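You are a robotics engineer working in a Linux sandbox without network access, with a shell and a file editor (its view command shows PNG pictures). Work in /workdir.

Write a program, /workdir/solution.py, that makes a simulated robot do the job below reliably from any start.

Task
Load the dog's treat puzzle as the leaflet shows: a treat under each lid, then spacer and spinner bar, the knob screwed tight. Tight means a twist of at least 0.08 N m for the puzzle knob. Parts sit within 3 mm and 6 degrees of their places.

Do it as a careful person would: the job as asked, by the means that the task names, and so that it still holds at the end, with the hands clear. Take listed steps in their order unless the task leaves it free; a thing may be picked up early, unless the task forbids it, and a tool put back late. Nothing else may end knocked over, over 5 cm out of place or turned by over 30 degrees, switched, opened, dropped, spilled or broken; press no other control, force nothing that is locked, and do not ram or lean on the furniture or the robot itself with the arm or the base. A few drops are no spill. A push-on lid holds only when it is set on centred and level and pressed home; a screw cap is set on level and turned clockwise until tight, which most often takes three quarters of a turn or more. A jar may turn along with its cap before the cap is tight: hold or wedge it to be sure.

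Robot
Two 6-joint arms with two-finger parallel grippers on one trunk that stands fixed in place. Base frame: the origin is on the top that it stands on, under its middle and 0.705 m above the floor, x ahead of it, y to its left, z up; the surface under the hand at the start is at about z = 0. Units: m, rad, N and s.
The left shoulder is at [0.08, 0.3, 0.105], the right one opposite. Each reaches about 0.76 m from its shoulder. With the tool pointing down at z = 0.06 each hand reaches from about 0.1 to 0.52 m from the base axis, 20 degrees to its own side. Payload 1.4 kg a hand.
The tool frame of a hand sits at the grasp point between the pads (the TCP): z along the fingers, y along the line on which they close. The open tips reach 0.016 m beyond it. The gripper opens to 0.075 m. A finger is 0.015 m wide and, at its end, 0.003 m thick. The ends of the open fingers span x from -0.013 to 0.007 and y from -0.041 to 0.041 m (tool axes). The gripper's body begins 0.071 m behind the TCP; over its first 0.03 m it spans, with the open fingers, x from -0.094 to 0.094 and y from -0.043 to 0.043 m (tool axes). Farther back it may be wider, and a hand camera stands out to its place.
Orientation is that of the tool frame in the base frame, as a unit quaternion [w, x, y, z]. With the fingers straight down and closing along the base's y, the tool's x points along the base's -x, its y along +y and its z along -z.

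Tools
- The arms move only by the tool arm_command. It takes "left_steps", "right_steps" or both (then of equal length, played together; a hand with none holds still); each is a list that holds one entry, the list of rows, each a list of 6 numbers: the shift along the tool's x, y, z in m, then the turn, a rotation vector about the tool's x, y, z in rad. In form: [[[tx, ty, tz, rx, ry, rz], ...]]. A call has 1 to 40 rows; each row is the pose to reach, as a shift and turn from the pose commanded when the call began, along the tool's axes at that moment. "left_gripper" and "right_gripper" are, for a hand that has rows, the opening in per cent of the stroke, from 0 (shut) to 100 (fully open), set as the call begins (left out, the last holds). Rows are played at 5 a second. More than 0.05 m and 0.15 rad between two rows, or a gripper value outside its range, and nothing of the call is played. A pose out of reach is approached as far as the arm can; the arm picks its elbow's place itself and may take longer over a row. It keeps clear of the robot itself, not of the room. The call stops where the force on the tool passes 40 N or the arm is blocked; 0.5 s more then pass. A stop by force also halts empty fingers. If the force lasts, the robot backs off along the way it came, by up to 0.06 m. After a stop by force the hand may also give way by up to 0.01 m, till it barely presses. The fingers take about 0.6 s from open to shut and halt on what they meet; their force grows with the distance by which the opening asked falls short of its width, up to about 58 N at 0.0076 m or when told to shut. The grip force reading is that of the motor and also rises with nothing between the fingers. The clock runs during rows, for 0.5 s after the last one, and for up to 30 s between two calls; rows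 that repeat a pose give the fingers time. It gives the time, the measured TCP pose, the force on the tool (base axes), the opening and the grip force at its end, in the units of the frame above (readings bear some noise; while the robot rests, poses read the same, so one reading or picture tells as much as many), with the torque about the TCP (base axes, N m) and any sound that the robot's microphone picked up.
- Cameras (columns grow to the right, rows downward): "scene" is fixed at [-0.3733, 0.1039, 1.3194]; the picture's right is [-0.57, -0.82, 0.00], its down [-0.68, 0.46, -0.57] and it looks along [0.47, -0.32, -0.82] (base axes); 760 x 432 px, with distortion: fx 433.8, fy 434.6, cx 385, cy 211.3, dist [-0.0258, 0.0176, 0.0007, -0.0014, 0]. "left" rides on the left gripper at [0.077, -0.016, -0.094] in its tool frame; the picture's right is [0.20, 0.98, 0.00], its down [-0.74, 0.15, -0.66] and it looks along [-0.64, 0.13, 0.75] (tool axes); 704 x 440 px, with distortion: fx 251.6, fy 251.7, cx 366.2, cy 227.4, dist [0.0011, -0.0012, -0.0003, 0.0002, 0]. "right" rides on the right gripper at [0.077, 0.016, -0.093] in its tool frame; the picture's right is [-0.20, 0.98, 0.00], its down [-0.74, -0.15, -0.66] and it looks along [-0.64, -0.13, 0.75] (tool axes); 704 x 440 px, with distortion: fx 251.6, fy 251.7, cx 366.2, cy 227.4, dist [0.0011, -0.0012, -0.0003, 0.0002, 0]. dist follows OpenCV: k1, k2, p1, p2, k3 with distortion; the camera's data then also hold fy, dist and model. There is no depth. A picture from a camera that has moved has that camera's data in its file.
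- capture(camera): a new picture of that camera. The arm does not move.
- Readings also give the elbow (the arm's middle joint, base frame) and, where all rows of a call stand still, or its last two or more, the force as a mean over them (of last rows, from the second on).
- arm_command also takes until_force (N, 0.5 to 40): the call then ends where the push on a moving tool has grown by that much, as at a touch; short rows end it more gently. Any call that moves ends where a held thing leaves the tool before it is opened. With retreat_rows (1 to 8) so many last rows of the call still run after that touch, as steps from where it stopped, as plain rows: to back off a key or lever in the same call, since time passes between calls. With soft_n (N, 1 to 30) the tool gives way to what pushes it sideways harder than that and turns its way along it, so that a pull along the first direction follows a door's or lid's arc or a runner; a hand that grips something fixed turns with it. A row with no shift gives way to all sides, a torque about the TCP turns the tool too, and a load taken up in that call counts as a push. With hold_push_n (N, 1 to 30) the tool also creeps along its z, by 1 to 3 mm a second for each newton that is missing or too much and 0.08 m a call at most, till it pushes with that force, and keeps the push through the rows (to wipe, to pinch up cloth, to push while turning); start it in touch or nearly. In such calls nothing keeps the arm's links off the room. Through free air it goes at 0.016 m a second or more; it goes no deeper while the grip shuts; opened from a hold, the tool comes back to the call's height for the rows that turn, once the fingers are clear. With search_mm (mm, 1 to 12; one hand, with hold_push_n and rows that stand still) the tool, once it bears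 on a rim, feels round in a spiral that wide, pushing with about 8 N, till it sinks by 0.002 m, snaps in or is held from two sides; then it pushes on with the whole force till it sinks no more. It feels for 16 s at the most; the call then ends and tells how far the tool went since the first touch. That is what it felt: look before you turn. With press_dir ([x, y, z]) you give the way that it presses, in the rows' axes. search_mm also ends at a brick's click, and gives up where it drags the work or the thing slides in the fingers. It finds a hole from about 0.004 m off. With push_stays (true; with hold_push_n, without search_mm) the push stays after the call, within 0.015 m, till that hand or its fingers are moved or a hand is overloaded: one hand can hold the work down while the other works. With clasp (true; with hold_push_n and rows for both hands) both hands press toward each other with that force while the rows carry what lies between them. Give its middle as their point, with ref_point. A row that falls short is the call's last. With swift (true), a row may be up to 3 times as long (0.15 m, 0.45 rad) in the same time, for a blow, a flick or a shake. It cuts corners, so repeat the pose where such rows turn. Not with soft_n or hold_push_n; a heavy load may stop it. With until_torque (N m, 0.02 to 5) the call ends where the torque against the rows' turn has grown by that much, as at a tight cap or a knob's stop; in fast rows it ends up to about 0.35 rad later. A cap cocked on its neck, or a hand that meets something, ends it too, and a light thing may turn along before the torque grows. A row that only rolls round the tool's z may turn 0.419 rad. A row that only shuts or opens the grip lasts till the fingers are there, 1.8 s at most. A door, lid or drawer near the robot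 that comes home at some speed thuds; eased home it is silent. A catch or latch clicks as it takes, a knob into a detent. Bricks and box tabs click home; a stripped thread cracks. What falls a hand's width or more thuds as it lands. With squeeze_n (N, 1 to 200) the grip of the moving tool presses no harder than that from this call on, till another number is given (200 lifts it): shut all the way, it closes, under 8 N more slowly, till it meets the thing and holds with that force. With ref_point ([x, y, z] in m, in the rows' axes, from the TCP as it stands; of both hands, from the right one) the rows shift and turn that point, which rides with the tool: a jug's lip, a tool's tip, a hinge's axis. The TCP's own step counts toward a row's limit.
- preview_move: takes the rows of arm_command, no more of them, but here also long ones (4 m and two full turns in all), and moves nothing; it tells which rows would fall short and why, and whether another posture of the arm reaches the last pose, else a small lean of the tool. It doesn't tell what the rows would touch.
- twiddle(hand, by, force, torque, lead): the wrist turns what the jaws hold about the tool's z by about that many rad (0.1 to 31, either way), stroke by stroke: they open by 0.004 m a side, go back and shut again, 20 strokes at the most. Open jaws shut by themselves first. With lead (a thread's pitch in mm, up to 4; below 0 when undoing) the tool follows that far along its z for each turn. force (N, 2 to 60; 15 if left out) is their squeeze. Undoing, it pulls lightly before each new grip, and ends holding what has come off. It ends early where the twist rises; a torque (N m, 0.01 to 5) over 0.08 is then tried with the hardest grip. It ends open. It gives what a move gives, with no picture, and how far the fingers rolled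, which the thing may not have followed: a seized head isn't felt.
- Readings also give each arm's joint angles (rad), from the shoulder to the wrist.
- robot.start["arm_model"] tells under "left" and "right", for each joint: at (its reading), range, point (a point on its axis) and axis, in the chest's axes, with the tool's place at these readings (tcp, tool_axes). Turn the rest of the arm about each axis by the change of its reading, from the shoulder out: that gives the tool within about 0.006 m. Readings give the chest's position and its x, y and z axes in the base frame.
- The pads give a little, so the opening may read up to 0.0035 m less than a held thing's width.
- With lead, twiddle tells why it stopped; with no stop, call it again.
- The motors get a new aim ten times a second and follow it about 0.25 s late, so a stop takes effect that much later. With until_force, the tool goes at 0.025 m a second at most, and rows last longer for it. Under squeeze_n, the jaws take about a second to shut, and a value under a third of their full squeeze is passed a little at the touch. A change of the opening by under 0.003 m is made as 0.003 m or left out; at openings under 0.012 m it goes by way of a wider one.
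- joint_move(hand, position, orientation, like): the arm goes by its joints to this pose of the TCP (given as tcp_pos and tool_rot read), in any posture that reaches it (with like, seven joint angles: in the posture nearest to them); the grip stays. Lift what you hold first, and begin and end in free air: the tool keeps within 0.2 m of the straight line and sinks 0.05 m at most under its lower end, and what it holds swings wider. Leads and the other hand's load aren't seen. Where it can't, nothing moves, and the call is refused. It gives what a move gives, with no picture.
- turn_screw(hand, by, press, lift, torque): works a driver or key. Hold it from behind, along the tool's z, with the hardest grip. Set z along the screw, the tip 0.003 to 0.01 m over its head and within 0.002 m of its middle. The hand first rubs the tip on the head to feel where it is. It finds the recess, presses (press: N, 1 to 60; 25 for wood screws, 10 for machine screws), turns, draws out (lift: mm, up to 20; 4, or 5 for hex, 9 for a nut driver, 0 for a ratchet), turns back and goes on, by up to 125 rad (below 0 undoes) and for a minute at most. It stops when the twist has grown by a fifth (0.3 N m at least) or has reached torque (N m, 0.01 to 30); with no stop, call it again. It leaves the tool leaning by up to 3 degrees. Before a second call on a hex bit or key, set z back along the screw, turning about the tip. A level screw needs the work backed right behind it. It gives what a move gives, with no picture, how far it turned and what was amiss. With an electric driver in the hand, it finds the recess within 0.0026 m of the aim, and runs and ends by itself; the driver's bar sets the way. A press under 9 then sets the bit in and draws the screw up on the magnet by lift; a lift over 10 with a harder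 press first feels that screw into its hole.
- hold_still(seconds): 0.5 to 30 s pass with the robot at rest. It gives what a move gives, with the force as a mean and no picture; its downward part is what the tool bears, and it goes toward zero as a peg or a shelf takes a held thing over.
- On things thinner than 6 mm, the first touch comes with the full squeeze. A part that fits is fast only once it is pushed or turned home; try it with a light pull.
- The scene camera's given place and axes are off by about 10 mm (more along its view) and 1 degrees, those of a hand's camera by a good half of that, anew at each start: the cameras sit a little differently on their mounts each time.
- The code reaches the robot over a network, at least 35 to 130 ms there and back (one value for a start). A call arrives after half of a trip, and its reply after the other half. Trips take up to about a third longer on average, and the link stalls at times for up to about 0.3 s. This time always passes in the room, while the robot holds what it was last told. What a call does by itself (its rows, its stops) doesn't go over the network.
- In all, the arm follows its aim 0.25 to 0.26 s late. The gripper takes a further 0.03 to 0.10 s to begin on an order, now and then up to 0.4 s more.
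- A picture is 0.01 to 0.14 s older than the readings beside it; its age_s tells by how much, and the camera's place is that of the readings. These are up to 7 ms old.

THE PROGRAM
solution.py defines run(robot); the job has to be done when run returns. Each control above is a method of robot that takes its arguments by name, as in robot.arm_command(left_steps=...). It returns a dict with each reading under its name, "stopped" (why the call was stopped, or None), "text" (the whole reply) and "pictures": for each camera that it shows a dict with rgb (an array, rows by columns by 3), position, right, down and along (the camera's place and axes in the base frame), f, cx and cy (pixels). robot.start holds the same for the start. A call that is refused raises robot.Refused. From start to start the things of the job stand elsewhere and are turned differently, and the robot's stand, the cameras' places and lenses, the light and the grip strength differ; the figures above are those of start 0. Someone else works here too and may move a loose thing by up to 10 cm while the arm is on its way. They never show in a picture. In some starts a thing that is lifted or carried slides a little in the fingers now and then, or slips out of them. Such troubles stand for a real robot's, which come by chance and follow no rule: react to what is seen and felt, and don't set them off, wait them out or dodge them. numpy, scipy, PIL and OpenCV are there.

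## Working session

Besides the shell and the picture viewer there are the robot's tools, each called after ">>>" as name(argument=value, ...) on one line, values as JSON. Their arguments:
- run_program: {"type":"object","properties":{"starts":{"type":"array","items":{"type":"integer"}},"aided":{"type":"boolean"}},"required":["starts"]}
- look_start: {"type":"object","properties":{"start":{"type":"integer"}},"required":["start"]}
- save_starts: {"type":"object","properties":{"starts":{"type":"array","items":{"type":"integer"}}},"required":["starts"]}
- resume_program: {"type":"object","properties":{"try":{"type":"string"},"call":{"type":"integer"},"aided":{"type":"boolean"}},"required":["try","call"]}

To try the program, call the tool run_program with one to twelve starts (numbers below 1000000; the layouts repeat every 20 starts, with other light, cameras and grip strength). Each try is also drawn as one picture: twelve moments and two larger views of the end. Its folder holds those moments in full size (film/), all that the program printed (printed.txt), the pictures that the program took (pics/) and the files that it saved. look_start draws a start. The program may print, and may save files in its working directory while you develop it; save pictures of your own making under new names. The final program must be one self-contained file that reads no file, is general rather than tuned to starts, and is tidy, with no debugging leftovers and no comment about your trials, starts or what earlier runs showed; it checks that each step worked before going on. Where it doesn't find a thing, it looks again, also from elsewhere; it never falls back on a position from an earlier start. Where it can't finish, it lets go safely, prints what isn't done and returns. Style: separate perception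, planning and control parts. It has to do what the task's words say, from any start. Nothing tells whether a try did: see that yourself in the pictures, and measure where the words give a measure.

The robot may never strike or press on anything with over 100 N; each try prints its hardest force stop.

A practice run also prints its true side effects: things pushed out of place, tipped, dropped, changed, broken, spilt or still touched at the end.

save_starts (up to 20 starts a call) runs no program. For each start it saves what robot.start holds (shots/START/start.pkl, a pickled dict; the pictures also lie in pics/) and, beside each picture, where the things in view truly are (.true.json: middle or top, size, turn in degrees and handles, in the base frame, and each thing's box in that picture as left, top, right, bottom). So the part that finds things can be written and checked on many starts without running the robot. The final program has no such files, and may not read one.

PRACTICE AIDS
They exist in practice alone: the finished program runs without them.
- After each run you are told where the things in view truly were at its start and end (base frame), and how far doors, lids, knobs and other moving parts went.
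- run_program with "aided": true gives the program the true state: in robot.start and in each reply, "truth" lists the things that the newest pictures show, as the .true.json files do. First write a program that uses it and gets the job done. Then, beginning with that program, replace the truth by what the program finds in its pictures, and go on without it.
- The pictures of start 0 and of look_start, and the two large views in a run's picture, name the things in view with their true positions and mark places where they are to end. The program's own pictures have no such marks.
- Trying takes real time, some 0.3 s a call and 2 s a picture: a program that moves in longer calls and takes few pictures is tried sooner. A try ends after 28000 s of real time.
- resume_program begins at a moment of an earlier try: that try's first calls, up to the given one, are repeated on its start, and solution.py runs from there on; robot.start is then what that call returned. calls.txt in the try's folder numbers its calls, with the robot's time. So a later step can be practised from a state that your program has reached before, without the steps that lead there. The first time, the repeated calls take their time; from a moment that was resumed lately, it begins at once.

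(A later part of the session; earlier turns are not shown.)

```bash
cd /workdir && wc -l src/*.py && cat src/00_head.py src/10_geometry.py src/20_shapes.py
```

```text
    15 src/00_head.py
   148 src/10_geometry.py
   261 src/20_shapes.py
   217 src/30_fit.py
   123 src/35_calibration.py
    97 src/37_search.py
   249 src/40_scene.py
   315 src/50_planning.py
   152 src/60_control.py
   300 src/70_job.py
    93 src/90_dev.py
  1970 total
"""Load the dog's treat puzzle: treats, lids, spacer, spinner bar and knob, in the leaflet's order.

The file has five parts: geometry, the shapes of the things, perception, planning and control.
The hand cameras fit the known shapes to the edges in their pictures. The puzzle doubles as the
target on which the arms' joint readings are calibrated.
"""

from dataclasses import dataclass, field
from functools import cached_property, lru_cache

import cv2
import numpy as np
from scipy.spatial import ConvexHull
from scipy.spatial.transform import Rotation

# ----------------------------------------------------------------------------
# Geometry: poses are 4 x 4 matrices in the robot's base frame
# ----------------------------------------------------------------------------

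UP = np.array([0.0, 0.0, 1.0])
DOWN = np.diag([-1.0, 1.0, -1.0])       # tool axes with the fingers straight down


def unit(v):
    v = np.asarray(v, float)
    return v / np.maximum(np.linalg.norm(v, axis=-1, keepdims=True), 1e-12)


def wrap(angle, period=2 * np.pi):
    return (angle + period / 2) % period - period / 2


def turn(rotvec):
    rotvec = np.array(rotvec, float)
    return Rotation.from_rotvec(rotvec.reshape(-1, 3)).as_matrix().reshape(rotvec.shape + (3,))


def rotvec_of(rot):
    return Rotation.from_matrix(rot).as_rotvec()


def turn_z(angle):
    return turn(np.multiply.outer(angle, UP))


def turn_onto(a, b):
    """The smallest rotation that takes direction a to direction b."""
    a, b = unit(a), unit(b)
    axis = np.cross(a, b)
    return turn(unit(axis) * np.arctan2(np.linalg.norm(axis), a @ b))


def pose(rot=np.eye(3), pos=np.zeros(3)):
    rot, pos = np.asarray(rot, float), np.asarray(pos, float)
    out = np.zeros(np.broadcast_shapes(rot.shape[:-2], pos.shape[:-1]) + (4, 4))
    out[..., :3, :3], out[..., :3, 3], out[..., 3, 3] = rot, pos, 1.0
    return out


def inverse(frame):
    rot = np.swapaxes(frame[..., :3, :3], -1, -2)
    return pose(rot, -np.einsum("...ij,...j->...i", rot, frame[..., :3, 3]))


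def apply(frame, points):
    """Points (n, 3) taken from the frame, or from a stack of frames, to its parent."""
    return np.asarray(points) @ np.swapaxes(frame[..., :3, :3], -1, -2) + frame[..., None, :3, 3]


def shifted(frame, offset):
    out = np.array(frame)
    out[..., :3, 3] += offset
    return out


def nudged(frame, step):
    """The frame shifted by step[:3] and turned about its own origin by step[3:]."""
    return pose(turn(step[3:]) @ frame[:3, :3], frame[:3, 3] + step[:3])


def step_between(a, b):
    """The step for which nudged(a, step) is b."""
    return np.r_[b[:3, 3] - a[:3, 3], rotvec_of(b[:3, :3] @ a[:3, :3].T)]


def between(a, b, count):
    """Evenly spaced poses after a, up to and including b."""
    step = step_between(a, b)
    share = np.arange(1, count + 1)[:, None] / count
    return pose(turn(share * step[3:]) @ a[:3, :3], a[:3, 3] + share * step[:3])


def tilt_of(frame):
    return np.arccos(np.clip(frame[..., 2, 2], -1.0, 1.0))


def yaw_of(frame):
    rot = turn_onto(frame[:3, 2], UP) @ frame[:3, :3]
    return np.arctan2(rot[1, 0], rot[0, 0])


def gap_xy(a, b):
    return np.linalg.norm(np.asarray(a)[..., :2] - np.asarray(b)[..., :2], axis=-1)


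def pose_gap(frames, frame):
    """How far poses are from a given one, in metres, with 0.1 m for a radian."""
    cosine = (np.einsum("...ij,ij->...", frames[..., :3, :3], frame[:3, :3]) - 1.0) / 2
    return np.linalg.norm(frames[..., :3, 3] - frame[:3, 3], axis=-1) + 0.1 * np.arccos(np.clip(cosine, -1.0, 1.0))


class Kinematics:
    """Forward and inverse kinematics of one arm, from the robot's own description."""

    JOINTS = [0, 1, 3, 4, 5, 6]
    SQUARE = np.array([0.0, 0.0, np.pi / 2, np.pi / 2, np.pi / 2, 0.0])   # upper arm up, tool down

    def __init__(self, start, side):
        model, chest = start["arm_model"][side], np.array(start["chest position"])
        self.limits = np.array(model["range"])[self.JOINTS]
        self.zero = np.array(model["at"])[self.JOINTS]
        self.points = np.array(model["point"])[self.JOINTS] + chest
        self.axes = unit(np.array(model["axis"])[self.JOINTS])
        self.home = pose(turn(rotvec_of(np.array(model["tool_axes"]).T)), np.array(model["tcp"]) + chest)
        links = self.links(self.SQUARE)
        self.points = np.array([apply(link, [p])[0] for link, p in zip(links, self.points)])
        self.axes = np.round([link[:3, :3] @ a for link, a in zip(links, self.axes)])
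        self.home = pose(DOWN, (links[5] @ self.home)[:3, 3])
        self.zero = self.SQUARE
        self.base = np.r_[self.points[0, :2], 0.0]
        self.wrist = np.r_[self.points[5, :2], self.points[4, 2]]

    def links(self, q):
        """How far each link has moved from its place in the square posture: (..., 6, 4, 4)."""
        q = np.asarray(q, float)
        rot = turn((q - self.zero)[..., None] * self.axes)
        out = pose(rot, self.points - np.einsum("...ij,...j->...i", rot, self.points))
        for joint in range(1, 6):
            out[..., joint, :, :] = out[..., joint - 1, :, :] @ out[..., joint, :, :]
        return out

    def forward(self, q):
        return self.links(q)[..., 5, :, :] @ self.home

    def solve(self, tools):
        """Joint angles (elbow up) for a stack of tool poses; NaN where they are out of reach."""
        move = np.reshape(tools, (-1, 4, 4)) @ inverse(self.home)
        wrist = apply(move, [self.wrist])[:, 0] - self.base
        swing = np.arctan2(wrist[:, 1], wrist[:, 0])
        rot = turn_z(-swing) @ move[:, :3, :3]
        pitch = np.arctan2(rot[:, 0, 2], rot[:, 2, 2])
        side = -np.arcsin(np.clip(rot[:, 1, 2], -1.0, 1.0))
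        roll = np.arctan2(rot[:, 1, 0], rot[:, 1, 1])
        upper, fore = self.points[2] - self.points[1], self.points[3] - self.points[2]
        a, b, drop = np.linalg.norm(upper), np.linalg.norm(fore), self.points[3, 2] - self.wrist[2]
        out = np.hypot(wrist[:, 0], wrist[:, 1]) + drop * np.sin(pitch) - (self.points[1, 0] - self.base[0])
        high = wrist[:, 2] + drop * np.cos(pitch) - self.points[1, 2]
        cosine = (out ** 2 + high ** 2 - a * a - b * b) / (2 * a * b)
        bend = np.arccos(np.where(np.abs(cosine) < 1.0, cosine, np.nan))
        shoulder = np.arctan2(out, high) - np.arctan2(b * np.sin(bend), a + b * np.cos(bend))
        elbow = bend - np.arctan2(fore[0], fore[2])
        q = np.c_[swing, shoulder, elbow, pitch - shoulder - elbow, side, roll] * self.axes.sum(axis=1)
        return (q + self.zero).reshape(np.shape(tools)[:-2] + (6,))


# ----------------------------------------------------------------------------
# The shapes of the things
# ----------------------------------------------------------------------------

MM = 1e-3


@dataclass(frozen=True)
class Colour:
    """A paint as ranges of lightness, saturation and hue (degrees); see View for the units."""

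    lightness: tuple
    saturation: tuple
    hue: tuple = (-180, 180)

    def likeness(self, tones):
        def within(value, limits, soft):
            return np.clip(np.minimum(value - limits[0], limits[1] - value) / soft + 1.0, 0.0, 1.0)

        middle = np.mean(self.hue)
        hue = middle + wrap(np.degrees(np.arctan2(tones[..., 2], tones[..., 1])) - middle, 360.0)
        return (within(tones[..., 0], self.lightness, 12.0) * within(hue, self.hue, 7.0)
                * within(np.hypot(tones[..., 1], tones[..., 2]), self.saturation, 10.0))


class Lighter:
    """Stands in for a paint round a bore: whatever is much lighter than the darkest tone on the same line."""

    @staticmethod
    def likeness(tones):
        lightness, darkest = tones[..., 0], tones[..., 0].min(axis=-1, keepdims=True)
        return np.clip((lightness - darkest) / (4.0 + 0.2 * darkest) - 0.3, 0.0, 1.0)


BEECH = Colour((50, 100), (15, 55), (73, 98))
SHADED_BEECH = Colour((25, 100), (15, 70), (65, 100))
DOWEL = Colour((25, 100), (14, 62), (63, 95))
RED = Colour((15, 85), (30, 150), (15, 40))
BLUE = Colour((10, 85), (22, 150), (-105, -60))
GREEN = Colour((15, 90), (20, 150), (125, 165))
YELLOW = Colour((45, 100), (46, 150), (85, 108))
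ORANGE = Colour((35, 90), (38, 150), (50, 72))
BROWN = Colour((8, 58), (30, 75), (36, 51))
BLACK = Colour((0, 55), (0, 18))
GREY = Colour((0, 60), (0, 18))
STEEL = Colour((10, 100), (0, 70))
WHITE = Colour((45, 100), (0, 10))
TABLE = Colour((25, 85), (25, 80), (42, 78))


def ring(radius, sides=32, phase=0.0):
    angle = phase + 2 * np.pi * np.arange(sides) / sides
    return radius * np.c_[np.cos(angle), np.sin(angle)]


def oblong(half_x, half_y):
    return np.array([[1, 1], [-1, 1], [-1, -1], [1, -1]]) * [half_x, half_y]


def at_height(outline, height):
    return np.c_[outline, np.full(len(outline), height)]


def prism(outline, low, high):
    return np.r_[at_height(outline, low), at_height(outline, high)]


def barrel(radius, low, high, bevel):
    return np.r_[prism(ring(radius), low + bevel, high - bevel), prism(ring(radius - bevel), low, high)]


class Solid:
    """A convex body, given by its corners in millimetres. One with no colour only hides others."""

    def __init__(self, corners, colour=None):
        hull = ConvexHull(np.asarray(corners) * MM)
        face, corner = np.nonzero(hull.neighbors > np.arange(len(hull.neighbors))[:, None])
        other = hull.neighbors[face, corner]
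        bent = np.sum(hull.equations[face, :3] * hull.equations[other, :3], axis=1) < 1.0 - 1e-9
        ends = hull.simplices[face[:, None], (corner[:, None] + [1, 2]) % 3]
        self.colour, self.corners = colour, hull.points[hull.vertices]
        self.planes = np.unique(np.round(hull.equations, 9), axis=0)
        self.edges = hull.points[ends[bent]]
        self.sides = hull.equations[np.c_[face, other][bent]]

    def outline(self, eye):
        """The silhouette's edges, each with a direction that points off the body."""
        facing = self.sides @ np.r_[eye, 1.0] > 0
        edges = self.edges[facing[:, 0] != facing[:, 1]]
        return edges, edges[:, 0] - self.corners.mean(axis=0)

    def distance(self, points):
        """A lower bound of the distance to the body; negative inside it."""
        return np.max(points @ self.planes[:, :3].T + self.planes[:, 3], axis=-1)

    def hides(self, eye, points, margin):
        start = self.planes @ np.r_[eye, 1.0] - margin
        slope = (points - eye) @ self.planes[:, :3].T
        cross = -start / np.where(np.abs(slope) < 1e-12, 1e-12, slope)
        enter = np.max(np.where(slope < 0, cross, 0.0), axis=1)
        return enter < np.minimum(np.min(np.where(slope < 0, np.inf, cross), axis=1), 0.998)


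class Rim:
    """The border of a level face, in millimetres: that of a hole in it, or its crease with the sides in view."""

    def __init__(self, outline, height, colour, hole=True, up=1.0):
        corners = at_height(outline, height) * MM
        self.colour, self.hole, self.up = colour, hole, up
        self.edges = np.stack([corners, np.roll(corners, -1, axis=0)], axis=1)
        self.away = (self.edges.mean(axis=1) - corners.mean(axis=0)) * (-1.0 if hole else 1.0)

    def outline(self, eye):
        rays = unit(eye - self.edges[:, 0])
        sight = (rays[:, 2] * self.up > 0.25) & (self.hole | (np.sum(rays * self.away, axis=1) > 0))
        return self.edges[sight], self.away[sight]


@dataclass(eq=False)
class Shape:
    solids: list
    rims: list = field(default_factory=list)

    def __post_init__(self):
        self.corners = np.concatenate([solid.corners for solid in self.solids])

    @cached_property
    def skin(self):
        """Points along the edges, some millimetres apart."""
        edges = np.concatenate([solid.edges for solid in self.solids])
        points = np.concatenate([np.linspace(a, b, 2 + int(np.linalg.norm(b - a) / (9 * MM))) for a, b in edges])
        points = points[np.argsort(-np.linalg.norm(points - self.corners.mean(axis=0), axis=1))]
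        return points[np.unique(np.floor(points / (7 * MM)), axis=0, return_index=True)[1]]


# The puzzle's frame lies in the middle of its top, with x toward the leaflet and y to the left.
PUZZLE_HEIGHT = 37 * MM
BOARD_HEIGHT = 9 * MM
POST_TOP = 60 * MM
WELL_DEPTH = 30 * MM
PLUG_LENGTH = 8 * MM
WELLS = {   # middle, radius to the corners, number of sides, direction of the first corner
    "hexagonal": ((50.0, -62.0), 23.1, 6, np.pi / 6),
    "triangular": ((45.0, 62.0), 33.0, 3, 0.0),
    "square": ((-50.0, -62.0), 26.9, 4, np.pi / 4),
    "round": ((-50.0, 62.0), 21.1, 32, 0.0),
}
BLOCK = Solid(prism(oblong(100, 120), -33, 0), SHADED_BEECH)
POST = Solid(barrel(3.9, -1, 60.5, 1.0), STEEL)
LEAFLET = Shape([Solid([[x, y, z] for x, z in [(122, -36), (257, 231), (318, -36)] for y in (-211, 211)])])
PUZZLE = Shape([BLOCK, POST], [Rim(oblong(100, 120), 0, BEECH, hole=False)]
               + [Rim(middle + ring(*outline), 0, BEECH) for middle, *outline in WELLS.values()])

# A finger in the tool's frame, with y counted outward from its pad.
FINGER_BLADE = np.array([[5.5, -0.3, 15], [-7, -0.7, 12], [6.3, 1.9, 13.5], [-7, 1.3, 12],
                         [7, 6.5, -14], [7, 0, -14], [-66.7, 3, -52.5], [7, 3, -56]])
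FINGER_BACK = np.array([[7, 6.5, -14], [0, 3, -14], [7.2, 21.7, -51.2], [3, 26, -61],
                        [4, 5, -66], [-50, 5, -66], [-50, 20, -66]])
PALM = Solid(prism(oblong(47, 66) - [37, 0], -100, -59))
BODY = Solid(prism(oblong(51, 49) - [41, 0], -100, -59))
CAMERAS = {side: Solid(prism(oblong(46, 19) + [56, y], -125, -71)) for side, y in [("left", -19), ("right", 19)]}
WRIST = Solid(prism(ring(42, 8) - [44, 0], -200, -100))
FULL_OPENING = 75 * MM

# The robot's own stand, in the base frame: the trunk's pole and the arms' feet.
STAND = [Solid(prism(ring(42, 12), 0, 900))] + [
    Solid(prism(outline + [60, y], 0, height))
    for y in (-300, 300) for outline, height in [(ring(50, 16), 150), (oblong(38, 102), 26)]]


@lru_cache(maxsize=None)
def gripper(opening):
    """The gripper's shape at this opening."""
    return Shape([Solid((corners + [0, opening / MM / 2, 0]) * [1, side, 1], GREY)
                  for corners in (FINGER_BLADE, FINGER_BACK) for side in (-1, 1)] + [PALM])


@dataclass(eq=False)
class Kind:
    """A kind of part. Its frame lies in its middle, with z up along its axis; lengths are in metres."""

    name: str
    shape: Shape
    paint: tuple                # its usual saturation and hue
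    patch: np.ndarray           # the outline that it roughly covers in a picture laid out from above
    turns: int                  # in how many positions round its axis it looks the same; 0 for all
    width: float                # across the place where it is gripped
    hold: float                 # the height of that place in its frame
    depth: float                # how far beyond the TCP the pads take that place
    squeeze: float = 25.0
    flats: int = 0              # from how many sides flat faces can be gripped; 0 for a round grip
    topple: float = 10.0        # degrees of tilt from which it surely falls back on its base

    @property
    def foot(self):
        return -self.shape.corners[:, 2].min()


def lid(name, colour, paint, flange):
    _, radius, sides, phase = WELLS[name]
    slant = 1.0 / np.cos(np.pi / sides)
    shape = Shape([Solid(np.r_[prism(ring(flange, sides, phase), -9.7, -5.7),
                               at_height(ring(flange - 1.1 * slant, sides, phase), -4.6)], colour),
                   Solid(prism(ring(radius - 0.7 * slant, sides, phase), -17.5, -9), colour),
                   Solid(np.r_[prism(ring(9), -4.6, 14.6), at_height(ring(6), 17.6)], DOWEL)])
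    return Kind(name + " lid", shape, paint, ring(26 * MM), sides % 32, 18 * MM, 6.5 * MM, 7.5 * MM)


def bores(radius, height):
    return [Rim(ring(radius), height, Lighter), Rim(ring(radius), -height, Lighter, up=-1.0)]


LIDS = {"triangular": lid("triangular", YELLOW, (65, 94), 41.1),
        "hexagonal": lid("hexagonal", GREEN, (62, 145), 27.8),
        "round": lid("round", RED, (85, 31), 25.0),
        "square": lid("square", BLUE, (70, -79), 32.5)}
TREAT = Kind("treat",
             Shape([Solid(np.r_[prism(oblong(9.3, 6.4), -6.1, 6.1), prism(oblong(6.4, 9.3), -6.1, 6.1),
                                prism(oblong(6.2, 6.2), -9.2, 9.2)], BROWN)]),
             (56, 45), ring(12 * MM), 4, 19 * MM, 3 * MM, 11.5 * MM, squeeze=3.5, flats=4, topple=20.0)
SPACER = Kind("spacer", Shape([Solid(barrel(12, -18.1, 18.1, 0.5), DOWEL)], bores(4.5, 17.3)),
              (39, 78), oblong(21 * MM, 12 * MM), 0, 24 * MM, 5 * MM, 7 * MM, topple=18.0)
BAR = Kind("spinner bar",
           Shape([Solid(np.r_[prism(oblong(85, 13), -4.8, 4.8), prism(oblong(83.8, 11.8), -6, 6)], ORANGE)]
                 + [Solid(barrel(11, 3, 10, 1.5) + [x, 0, 0], ORANGE) for x in (-70, 70)], bores(4.5, 5.2)),
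           (68, 60), oblong(85 * MM, 15 * MM), 2, 26 * MM, 0.0, 11.5 * MM, flats=2, topple=0.0)
KNOB = Kind("knob",
            Shape([Solid(prism(ring(14.7, 12), -2, 8), BLACK), Solid(prism(ring(8.5), -8, -1), BLACK)],
                  bores(4.2, 7.8)),
            (0, 0), ring(16 * MM), 0, 29 * MM, 3 * MM, 11 * MM, topple=25.0)
KINDS = [TREAT, *LIDS.values(), SPACER, BAR, KNOB]


@dataclass(eq=False)
class Task:
    """A step of the leaflet: a kind of part and its place in the puzzle's frame."""

    name: str
    kind: Kind
    place: np.ndarray
    entry: float                # how far above that place the part begins to go in
    release: float = 0.0        # how far above that place it is let go
    cavity: Solid = None        # the well that takes it


def leaflet_steps():
    def at(middle, height, yaw=0.0):
        return pose(turn_z(yaw), np.r_[np.multiply(middle, MM), height])

    spacer, bar, knob = 2 * SPACER.foot, 2 * BAR.foot, 2 * KNOB.foot
    steps = [Task(f"treat in the {name} well", TREAT, at(middle, TREAT.foot - WELL_DEPTH), WELL_DEPTH, WELL_DEPTH,
                  Solid(prism(middle + ring(*outline), -100, 100)))
             for name, (middle, *outline) in WELLS.items()]
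    steps += [Task(f"{name} lid", LIDS[name], at(middle, LIDS[name].foot - PLUG_LENGTH), PLUG_LENGTH)
              for name, (middle, *_) in WELLS.items()]
    return steps + [Task("spacer", SPACER, at((0, 0), spacer / 2), POST_TOP),
                    Task("spinner bar", BAR, at((0, 0), spacer + bar / 2, np.pi / 2), POST_TOP - spacer),
                    Task("knob", KNOB, at((0, 0), spacer + bar + knob / 2), POST_TOP - spacer - bar,
                         POST_TOP - spacer - bar)]
```

```bash
cd /workdir && cat src/30_fit.py src/35_calibration.py
```

```text
# ----------------------------------------------------------------------------
# Perception: fitting a shape to the edges in a picture
# ----------------------------------------------------------------------------

TONE_WEIGHTS = np.array([0.7, 1.0, 1.0])
EDGE_BIAS = 0.25        # pixels by which all edges of a thing may seem to lie too far out or in


def spread_of(shift, spin):
    """The covariance of a pose from the standard deviations of its shift (m) and turn (degrees)."""
    return np.diag(np.r_[np.broadcast_to(shift, 3), np.radians(np.broadcast_to(spin, 3))] ** 2)


def turned_spread(rot, spread):
    both = np.kron(np.eye(2), rot)
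    return both @ spread @ both.T


def camera_of(picture):
    axes = np.c_[picture["right"], picture["down"], picture["along"]]
    return pose(turn(rotvec_of(axes)), picture["position"])


def colour_cast(views):
    """A camera's colour cast, as gains of red, green and blue, from the white things that it has seen."""
    rgb = np.concatenate([cv2.blur(view.rgb, (5, 5))[:320:4, ::4].reshape(-1, 3) for view in views]) + 0.5
    rgb = rgb[(rgb[:, 1] > 110) & (rgb.max(axis=1) < 245)]
    ticks = np.arange(-0.2, 0.201, 0.01)
    counts = np.histogram2d(*np.log(rgb[:, ::2] / rgb[:, 1:2] / [1.02, 0.965]).T, [np.r_[ticks, 0.21] - 0.005] * 2)[0]
    peaks = cv2.GaussianBlur(counts, (0, 0), 1.0) - cv2.GaussianBlur(counts, (0, 0), 3.0) + 1.0
    usual = np.exp(-0.5 * (ticks / 0.08) ** 2)
    red, blue = np.unravel_index(np.argmax(peaks * np.outer(usual, usual)), peaks.shape)
    return np.exp([ticks[red], 0.0, ticks[blue]])


class View:
    """A picture with its camera's pose."""

    def __init__(self, picture, camera, cast=np.ones(3)):
        self.rgb, self.cast = picture["rgb"], cast
        self.size = np.array(self.rgb.shape[1::-1])
        self.focal = np.array([picture["f"], picture["fy"]])
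        self.centre = np.array([picture["cx"], picture["cy"]])
        self.lens = np.array(picture["dist"], float)
        self.camera = camera
        self.screens = []       # (shape, pose) of what may hide things

    @cached_property
    def tones(self):
        """The picture in CIELAB, freed of the camera's cast, and a and b freed of the shading as well."""
        smooth = cv2.GaussianBlur(self.rgb.astype(np.float32) / 255, (0, 0), 0.7)
        clipped = np.clip((smooth.min(axis=2, keepdims=True) - 0.88) / 0.12, 0.0, 1.0)
        smooth /= self.cast + clipped * (1.0 - self.cast)
        tones = cv2.cvtColor(np.minimum(smooth, 1.0), cv2.COLOR_RGB2Lab)
        tones[..., 1:] *= 100.0 / (np.maximum(tones[..., :1], 15.0) + 16.0)
        return tones

    @property
    def eye(self):
        return self.camera[:3, 3]

    def project(self, points):
        local = (points - self.eye) @ self.camera[:3, :3]
        flat = np.clip(local[..., :2] / np.maximum(local[..., 2:], 1e-3), -3.0, 3.0)
        square = np.minimum(np.sum(flat ** 2, axis=-1, keepdims=True), 4.0)
        k1, k2, p1, p2, _ = self.lens
        flat = flat * (1 + k1 * square + k2 * square ** 2 + 2 * (flat @ [p2, p1])[..., None]) + square * [p2, p1]
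        return flat * self.focal + self.centre

    def colours(self, pixels):
        grid = pixels.reshape(len(pixels), -1, 2).astype(np.float32)
        tones = cv2.remap(self.tones, grid, None, cv2.INTER_LINEAR, borderMode=cv2.BORDER_REPLICATE)
        return tones.reshape(pixels.shape[:-1] + (3,))

    def frames(self, pixels, border=4):
        return np.all((pixels > border) & (pixels < self.size - border), axis=-1)

    def open_pixels(self):
        """A mask of the pixels that no screen covers."""
        covered = np.zeros(self.size[::-1], np.uint8)
        for shape, frame in self.screens:
            for solid in shape.solids:
                ends = apply(frame, solid.edges.reshape(-1, 3)).reshape(-1, 2, 3)
                points = np.concatenate(np.linspace(ends[:, 0], ends[:, 1], 9))
                points = points[(points - self.eye) @ self.camera[:3, 2] > 0.02]
                if len(points) > 2:
                    cv2.fillConvexPoly(covered, cv2.convexHull(self.project(points).astype(np.int32)), 1)
        return cv2.dilate(covered, np.ones((5, 5), np.uint8)) == 0

    def shows(self, points, own=None):
        """Which points are in the picture and not hidden, other than by their own shape."""
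        seen = self.frames(self.project(points))
        for shape, frame in self.screens:
            if shape is own:
                continue
            eye, local = apply(inverse(frame), [self.eye])[0], apply(inverse(frame), points)
            for solid in shape.solids:
                seen &= ~solid.hides(eye, local, 1.0 * MM)
        return seen


class Contour:
    """Points along the visible outline of a shape, and how they move in the picture with its pose."""

    def __init__(self, view, shape, frame):
        eye = apply(inverse(frame), [view.eye])[0]
        extent = np.ptp(shape.corners, axis=0).max() / np.linalg.norm(eye)
        spacing = np.clip(extent / 40, 1.5 / view.focal[0], 5.0 / view.focal[0])
        self.pieces = [piece for piece in shape.solids + shape.rims if piece.colour]
        points, along, away, owner = self.sample(eye, spacing, 1.2 / view.focal[0])
        free = np.ones(len(points), bool)
        for solid in shape.solids:
            own = np.array([piece is solid or piece.colour is Lighter for piece in self.pieces])[owner]
            seam = np.array([isinstance(piece, Solid) and piece.colour == solid.colour for piece in self.pieces])[owner]
            free &= own | ~solid.hides(eye, points + seam[:, None] * (points - eye), -0.05 * MM)
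        points, owner = apply(frame, points[free]), owner[free]
        along, away = along[free] @ frame[:3, :3].T, away[free] @ frame[:3, :3].T
        seen = view.shows(points, shape)
        self.share = seen.sum() / max(len(seen), 1)
        self.points, self.owner, along, away = points[seen], owner[seen], along[seen], away[seen]

        across = unit(np.cross(self.points - view.eye, along))
        across *= np.where(np.sum(across * away, axis=1) < 0, -1.0, 1.0)[:, None]
        self.pixels = view.project(self.points)
        self.tangents = unit(view.project(self.points + 1e-4 * along) - self.pixels)
        normals = self.tangents[:, ::-1] * [1, -1]
        gain = np.sum((view.project(self.points + 1e-4 * across) - self.pixels) * normals, axis=1)[:, None] / 1e-4
        self.normals = normals * np.sign(gain)
        self.motion = np.abs(gain) * np.c_[across, np.cross(self.points - frame[:3, 3], across)]

    def sample(self, eye, widest, closest):
        parts = []
        for index, piece in enumerate(self.pieces):
            edges, away = piece.outline(eye)
            length = np.linalg.norm(unit(edges[:, 0] - eye) - unit(edges[:, 1] - eye), axis=1)
            spacing = np.clip(length.sum() / 30, closest, widest) if piece.colour is Lighter else widest
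            spots = np.arange(spacing / 2, length.sum(), spacing)
            which = np.searchsorted(np.cumsum(length), spots)
            share = (np.cumsum(length)[which] - spots) / length[which]
            run = edges[which, 0] - edges[which, 1]
            parts.append((edges[which, 1] + share[:, None] * run, unit(run), away[which], np.full(len(which), index)))
        return [np.concatenate(column) for column in zip(*parts)]

    def edges(self, view, reach):
        """The best few edges across each point, within reach: their offsets (pixels) and merits."""
        steps = np.arange(-np.ceil(reach) - 3.0, np.ceil(reach) + 3.1, 0.5)
        line = self.pixels[:, None] + steps[:, None] * self.normals[:, None]
        before, tones, after = (view.colours(line + k * self.tangents[:, None]) for k in (-1.0, 0.0, 1.0))
        tones = (before + tones + after) / 3
        rise = np.linalg.norm((tones[:, 7:-3] - tones[:, 3:-7]) * TONE_WEIGHTS, axis=2)
        slant = np.linalg.norm((after - before)[:, 6:-6] * TONE_WEIGHTS, axis=2)
        like = np.zeros(tones.shape[:2])
        for index, piece in enumerate(self.pieces):
            like[self.owner == index] = piece.colour.likeness(tones[self.owner == index])
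        last, peak, following = rise[:, :-2], rise[:, 1:-1], rise[:, 2:]
        merit = (peak ** 2 / (peak ** 2 + 3.0 ** 2 + 3.0 * slant ** 2) * (peak >= last) * (peak > following)
                 * like[:, 2:-10] * (1.0 - 0.35 * like[:, 11:-1]))
        offset = steps[6:-6] + 0.25 * (following - last) / np.maximum(2 * peak - last - following, 1e-6)
        best = np.argsort(-merit, axis=1)[:, :4]
        return np.take_along_axis(offset, best, 1).clip(-99, 99), np.take_along_axis(merit, best, 1)


@dataclass
class Match:
    pose: np.ndarray
    information: np.ndarray     # what the picture alone tells about the pose
    support: float = 0.0        # mean merit of the edges that lie on the visible outline
    share: float = 0.0          # how much of the outline is in view
    count: int = 0


def blend(frame, spread, match):
    """A pose and its covariance after taking in a match, and how much the match surprised (chi squared)."""
    weight = np.linalg.solve(np.eye(6) + match.information @ spread, match.information)
    step = step_between(frame, match.pose)
    return nudged(frame, spread @ weight @ step), spread - spread @ weight @ spread, step @ weight @ step


def fit(view, shape, start, spread, rounds=4):
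    """The pose near start at which the shape's outline lies best on the picture's edges."""
    rng = np.random.default_rng(0)
    prior = np.zeros((7, 7))
    prior[:6, :6], prior[6, 6] = np.linalg.inv(spread), EDGE_BIAS ** -2
    frame, search = start, spread
    for _ in range(rounds):
        contour = Contour(view, shape, frame)
        if len(contour.points) < 10:
            return Match(start, np.zeros((6, 6)))
        doubt = np.sqrt(np.quantile(np.sum(contour.motion @ search * contour.motion, axis=1), 0.8))
        offset, merit = contour.edges(view, np.clip(2.5 * doubt, 2.5, 45.0))
        motion = np.c_[contour.motion, np.ones(len(offset))]
        back = np.r_[step_between(frame, start), 0.0]

        def pulls(steps, width):
            return merit * np.exp(-0.5 * ((offset - (steps @ motion.T)[..., None]) / width) ** 2)

        def worth(steps, width):
            return pulls(steps, width).max(axis=2).sum(axis=1) - np.sum((steps - back) @ prior * (steps - back), axis=1)

        steps, widest = np.zeros((1, 7)), np.clip(doubt / 3, 1.0, 5.0)
        if doubt > 2.0:
            drawn = np.c_[rng.normal(size=(300, 6)) @ np.linalg.cholesky(search).T, np.zeros(300)]
            steps = np.r_[steps, drawn[np.argsort(-worth(drawn, widest))[:12]]]
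        for width in np.geomspace(widest, max(widest / 4, 0.6), 6):
            pull = pulls(steps, width)
            scale = 1.0 / (pull.sum(axis=2) + 0.25) / width ** 2
            data = np.swapaxes(motion * (pull.sum(axis=2) * scale)[..., None], 1, 2) @ motion
            wish = ((pull * offset).sum(axis=2) * scale) @ motion + prior @ back
            steps = np.linalg.solve(data + prior, wish[..., None])[..., 0]
        best = np.argmax(worth(steps, width))
        frame, data = nudged(frame, steps[best, :6]), data[best]
        search = np.linalg.inv(np.linalg.inv(search) * 9 + data[:6, :6] * 0.002)
    information = data[:6, :6] - np.outer(data[:6, 6], data[6, :6]) / (data[6, 6] + prior[6, 6])
    support = pulls(steps[best][None], 1.0).max(axis=2).mean()
    return Match(frame, information, support, contour.share, len(offset))


# ----------------------------------------------------------------------------
# Perception: calibrating the arms on the puzzle and the cameras on the fingers
# ----------------------------------------------------------------------------

SIDES = ("left", "right")
VIEW_DOUBT = spread_of(0.5 * MM, 0.15)      # what no calibration tells about a camera's pose


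def tool_reading(reply, side):
    w, x, y, z = reply[side + "_tool_rot"]
    return pose(Rotation.from_quat([x, y, z, w]).as_matrix(), reply[side + "_tcp_pos"])


class Calibration:
    """A Kalman filter over each arm's joint offsets, foot and camera seat, and the puzzle's pose."""

    ARM = {"left": np.arange(0, 18), "right": np.arange(18, 36)}
    SEAT = {side: slots[12:] for side, slots in ARM.items()}
    PUZZLE = np.arange(36, 42)

    def __init__(self, start):
        self.arms = {side: Kinematics(start, side) for side in SIDES}
        self.homes = {side: np.r_[0.0, self.arms[side].solve(tool_reading(start, side))[1:]] for side in SIDES}
        self.seats = {side: inverse(tool_reading(start, side)) @ camera_of(start["pictures"][side]) for side in SIDES}
        arm = np.r_[np.radians([0.8, 0.8, 0.8, 2.5, 2.5, 3.0]) ** 2,
                    np.diag(spread_of(2.5 * MM, [0.4, 0.4, 0.01])), np.diag(spread_of(5 * MM, 0.5))]
        self.state, self.spread = np.zeros(42), np.diag(np.r_[arm, arm, np.zeros(6)])
        self.origin = None

    @property
    def puzzle(self):
        return nudged(self.origin, self.state[self.PUZZLE])

    def faults(self, side, state=None):
        """The arm's joint offsets, and the displacement that brings its tool back home in spite of them."""
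        offsets, foot, _ = (self.state if state is None else state)[self.ARM[side]].reshape(3, 6)
        read, true = self.arms[side].forward([self.homes[side], self.homes[side] + offsets])[:, :3, 3]
        return offsets, nudged(pose(pos=read), foot) @ pose(pos=-true)

    def tool(self, side, joints, state=None):
        offsets, foot = self.faults(side, state)
        return foot @ self.arms[side].forward(joints + offsets)

    def joints(self, side, tools):
        """The joint readings at which the tool truly has these poses."""
        offsets, foot = self.faults(side)
        return self.arms[side].solve(inverse(foot) @ tools) - offsets

    def seat(self, side, state=None):
        state = self.state if state is None else state
        return nudged(self.seats[side], state[self.SEAT[side]])

    def camera(self, side, joints, state=None):
        return self.tool(side, joints, state) @ self.seat(side, state)

    def joints_behind(self, side, picture):
        """The joint readings that go with a picture."""
        return self.arms[side].solve(camera_of(picture) @ inverse(self.seats[side]))

    def place_puzzle(self, frame):
        """Forget where the puzzle stood; it is now somewhere near this pose."""
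        self.origin = pose(turn_z(yaw_of(frame)), np.r_[frame[:2, 3], PUZZLE_HEIGHT])
        self.state[self.PUZZLE] = self.spread[self.PUZZLE] = self.spread[:, self.PUZZLE] = 0.0
        self.spread[np.ix_(self.PUZZLE, self.PUZZLE)] = spread_of([0.04, 0.04, 0.001], [0.1, 0.1, 10.0])

    def loosen_puzzle(self, shift, spin):
        """Allow for the puzzle having been pushed a little."""
        self.spread[np.ix_(self.PUZZLE, self.PUZZLE)] += spread_of([shift, shift, 0.0], [0.0, 0.0, spin])

    def linearise(self, seen, slots, state):
        """How the pose seen(state) moves with these entries of the state."""
        slope, middle = np.zeros((6, len(state))), seen(state)
        for slot in slots:
            slope[:, slot] = step_between(middle, seen(state + 1e-5 * (np.arange(len(state)) == slot))) / 1e-5
        return slope

    def doubt(self, side, joints, frame):
        """How far a thing at this pose may seem displaced through the faults of the arm's calibration."""
        camera, seat = self.camera(side, joints), self.SEAT[side]
        slope = self.linearise(lambda state: camera @ inverse(self.camera(side, joints, state)) @ frame,
                               self.ARM[side], self.state)
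        return slope @ self.spread @ slope.T + slope[:, seat] @ VIEW_DOUBT @ slope[:, seat].T

    def learn(self, side, seen, slots, measure):
        """Update the state from measure(expected pose, its covariance), which gives a Match or None.

        Returns the likeliest pose of the target in that picture, or None."""
        state, seat = self.state, self.SEAT[side]
        slope = self.linearise(seen, slots, state)
        noise = slope[:, seat] @ VIEW_DOUBT @ slope[:, seat].T
        expected = slope @ self.spread @ slope.T + noise
        match = measure(seen(state), expected)
        if match is None:
            return None
        surprise = blend(seen(state), expected, match)[2]
        if surprise > 25.0:     # something has been pushed; the calibration is not to blame
            noise = noise + expected * surprise / 6
        likeliest = blend(seen(state), slope @ self.spread @ slope.T + noise, match)[0]
        self.surprise = surprise
        for _ in range(3):
            slope = self.linearise(seen, slots, state)
            expected = slope @ self.spread @ slope.T + noise
            gain = self.spread @ slope.T @ np.linalg.solve(np.eye(6) + match.information @ expected, match.information)
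            state = self.state + gain @ (step_between(seen(state), match.pose) + slope @ (state - self.state))
        spread = self.spread - gain @ slope @ self.spread
        self.state, self.spread = state, (spread + spread.T) / 2
        return likeliest

    def learn_seat(self, side, joints, measure):
        camera = self.camera(side, joints)
        self.learn(side, lambda state: camera @ inverse(self.seat(side, state)), self.SEAT[side], measure)

    def learn_arm(self, side, joints, measure):
        """Learn from a sight of the puzzle. Returns where the camera then truly stood, or None."""
        camera = self.camera(side, joints)

        def seen(state):
            return camera @ inverse(self.camera(side, joints, state)) @ nudged(self.origin, state[self.PUZZLE])

        puzzle = self.learn(side, seen, np.r_[self.ARM[side], self.PUZZLE], measure)
        return None if puzzle is None else self.puzzle @ inverse(puzzle) @ camera
```

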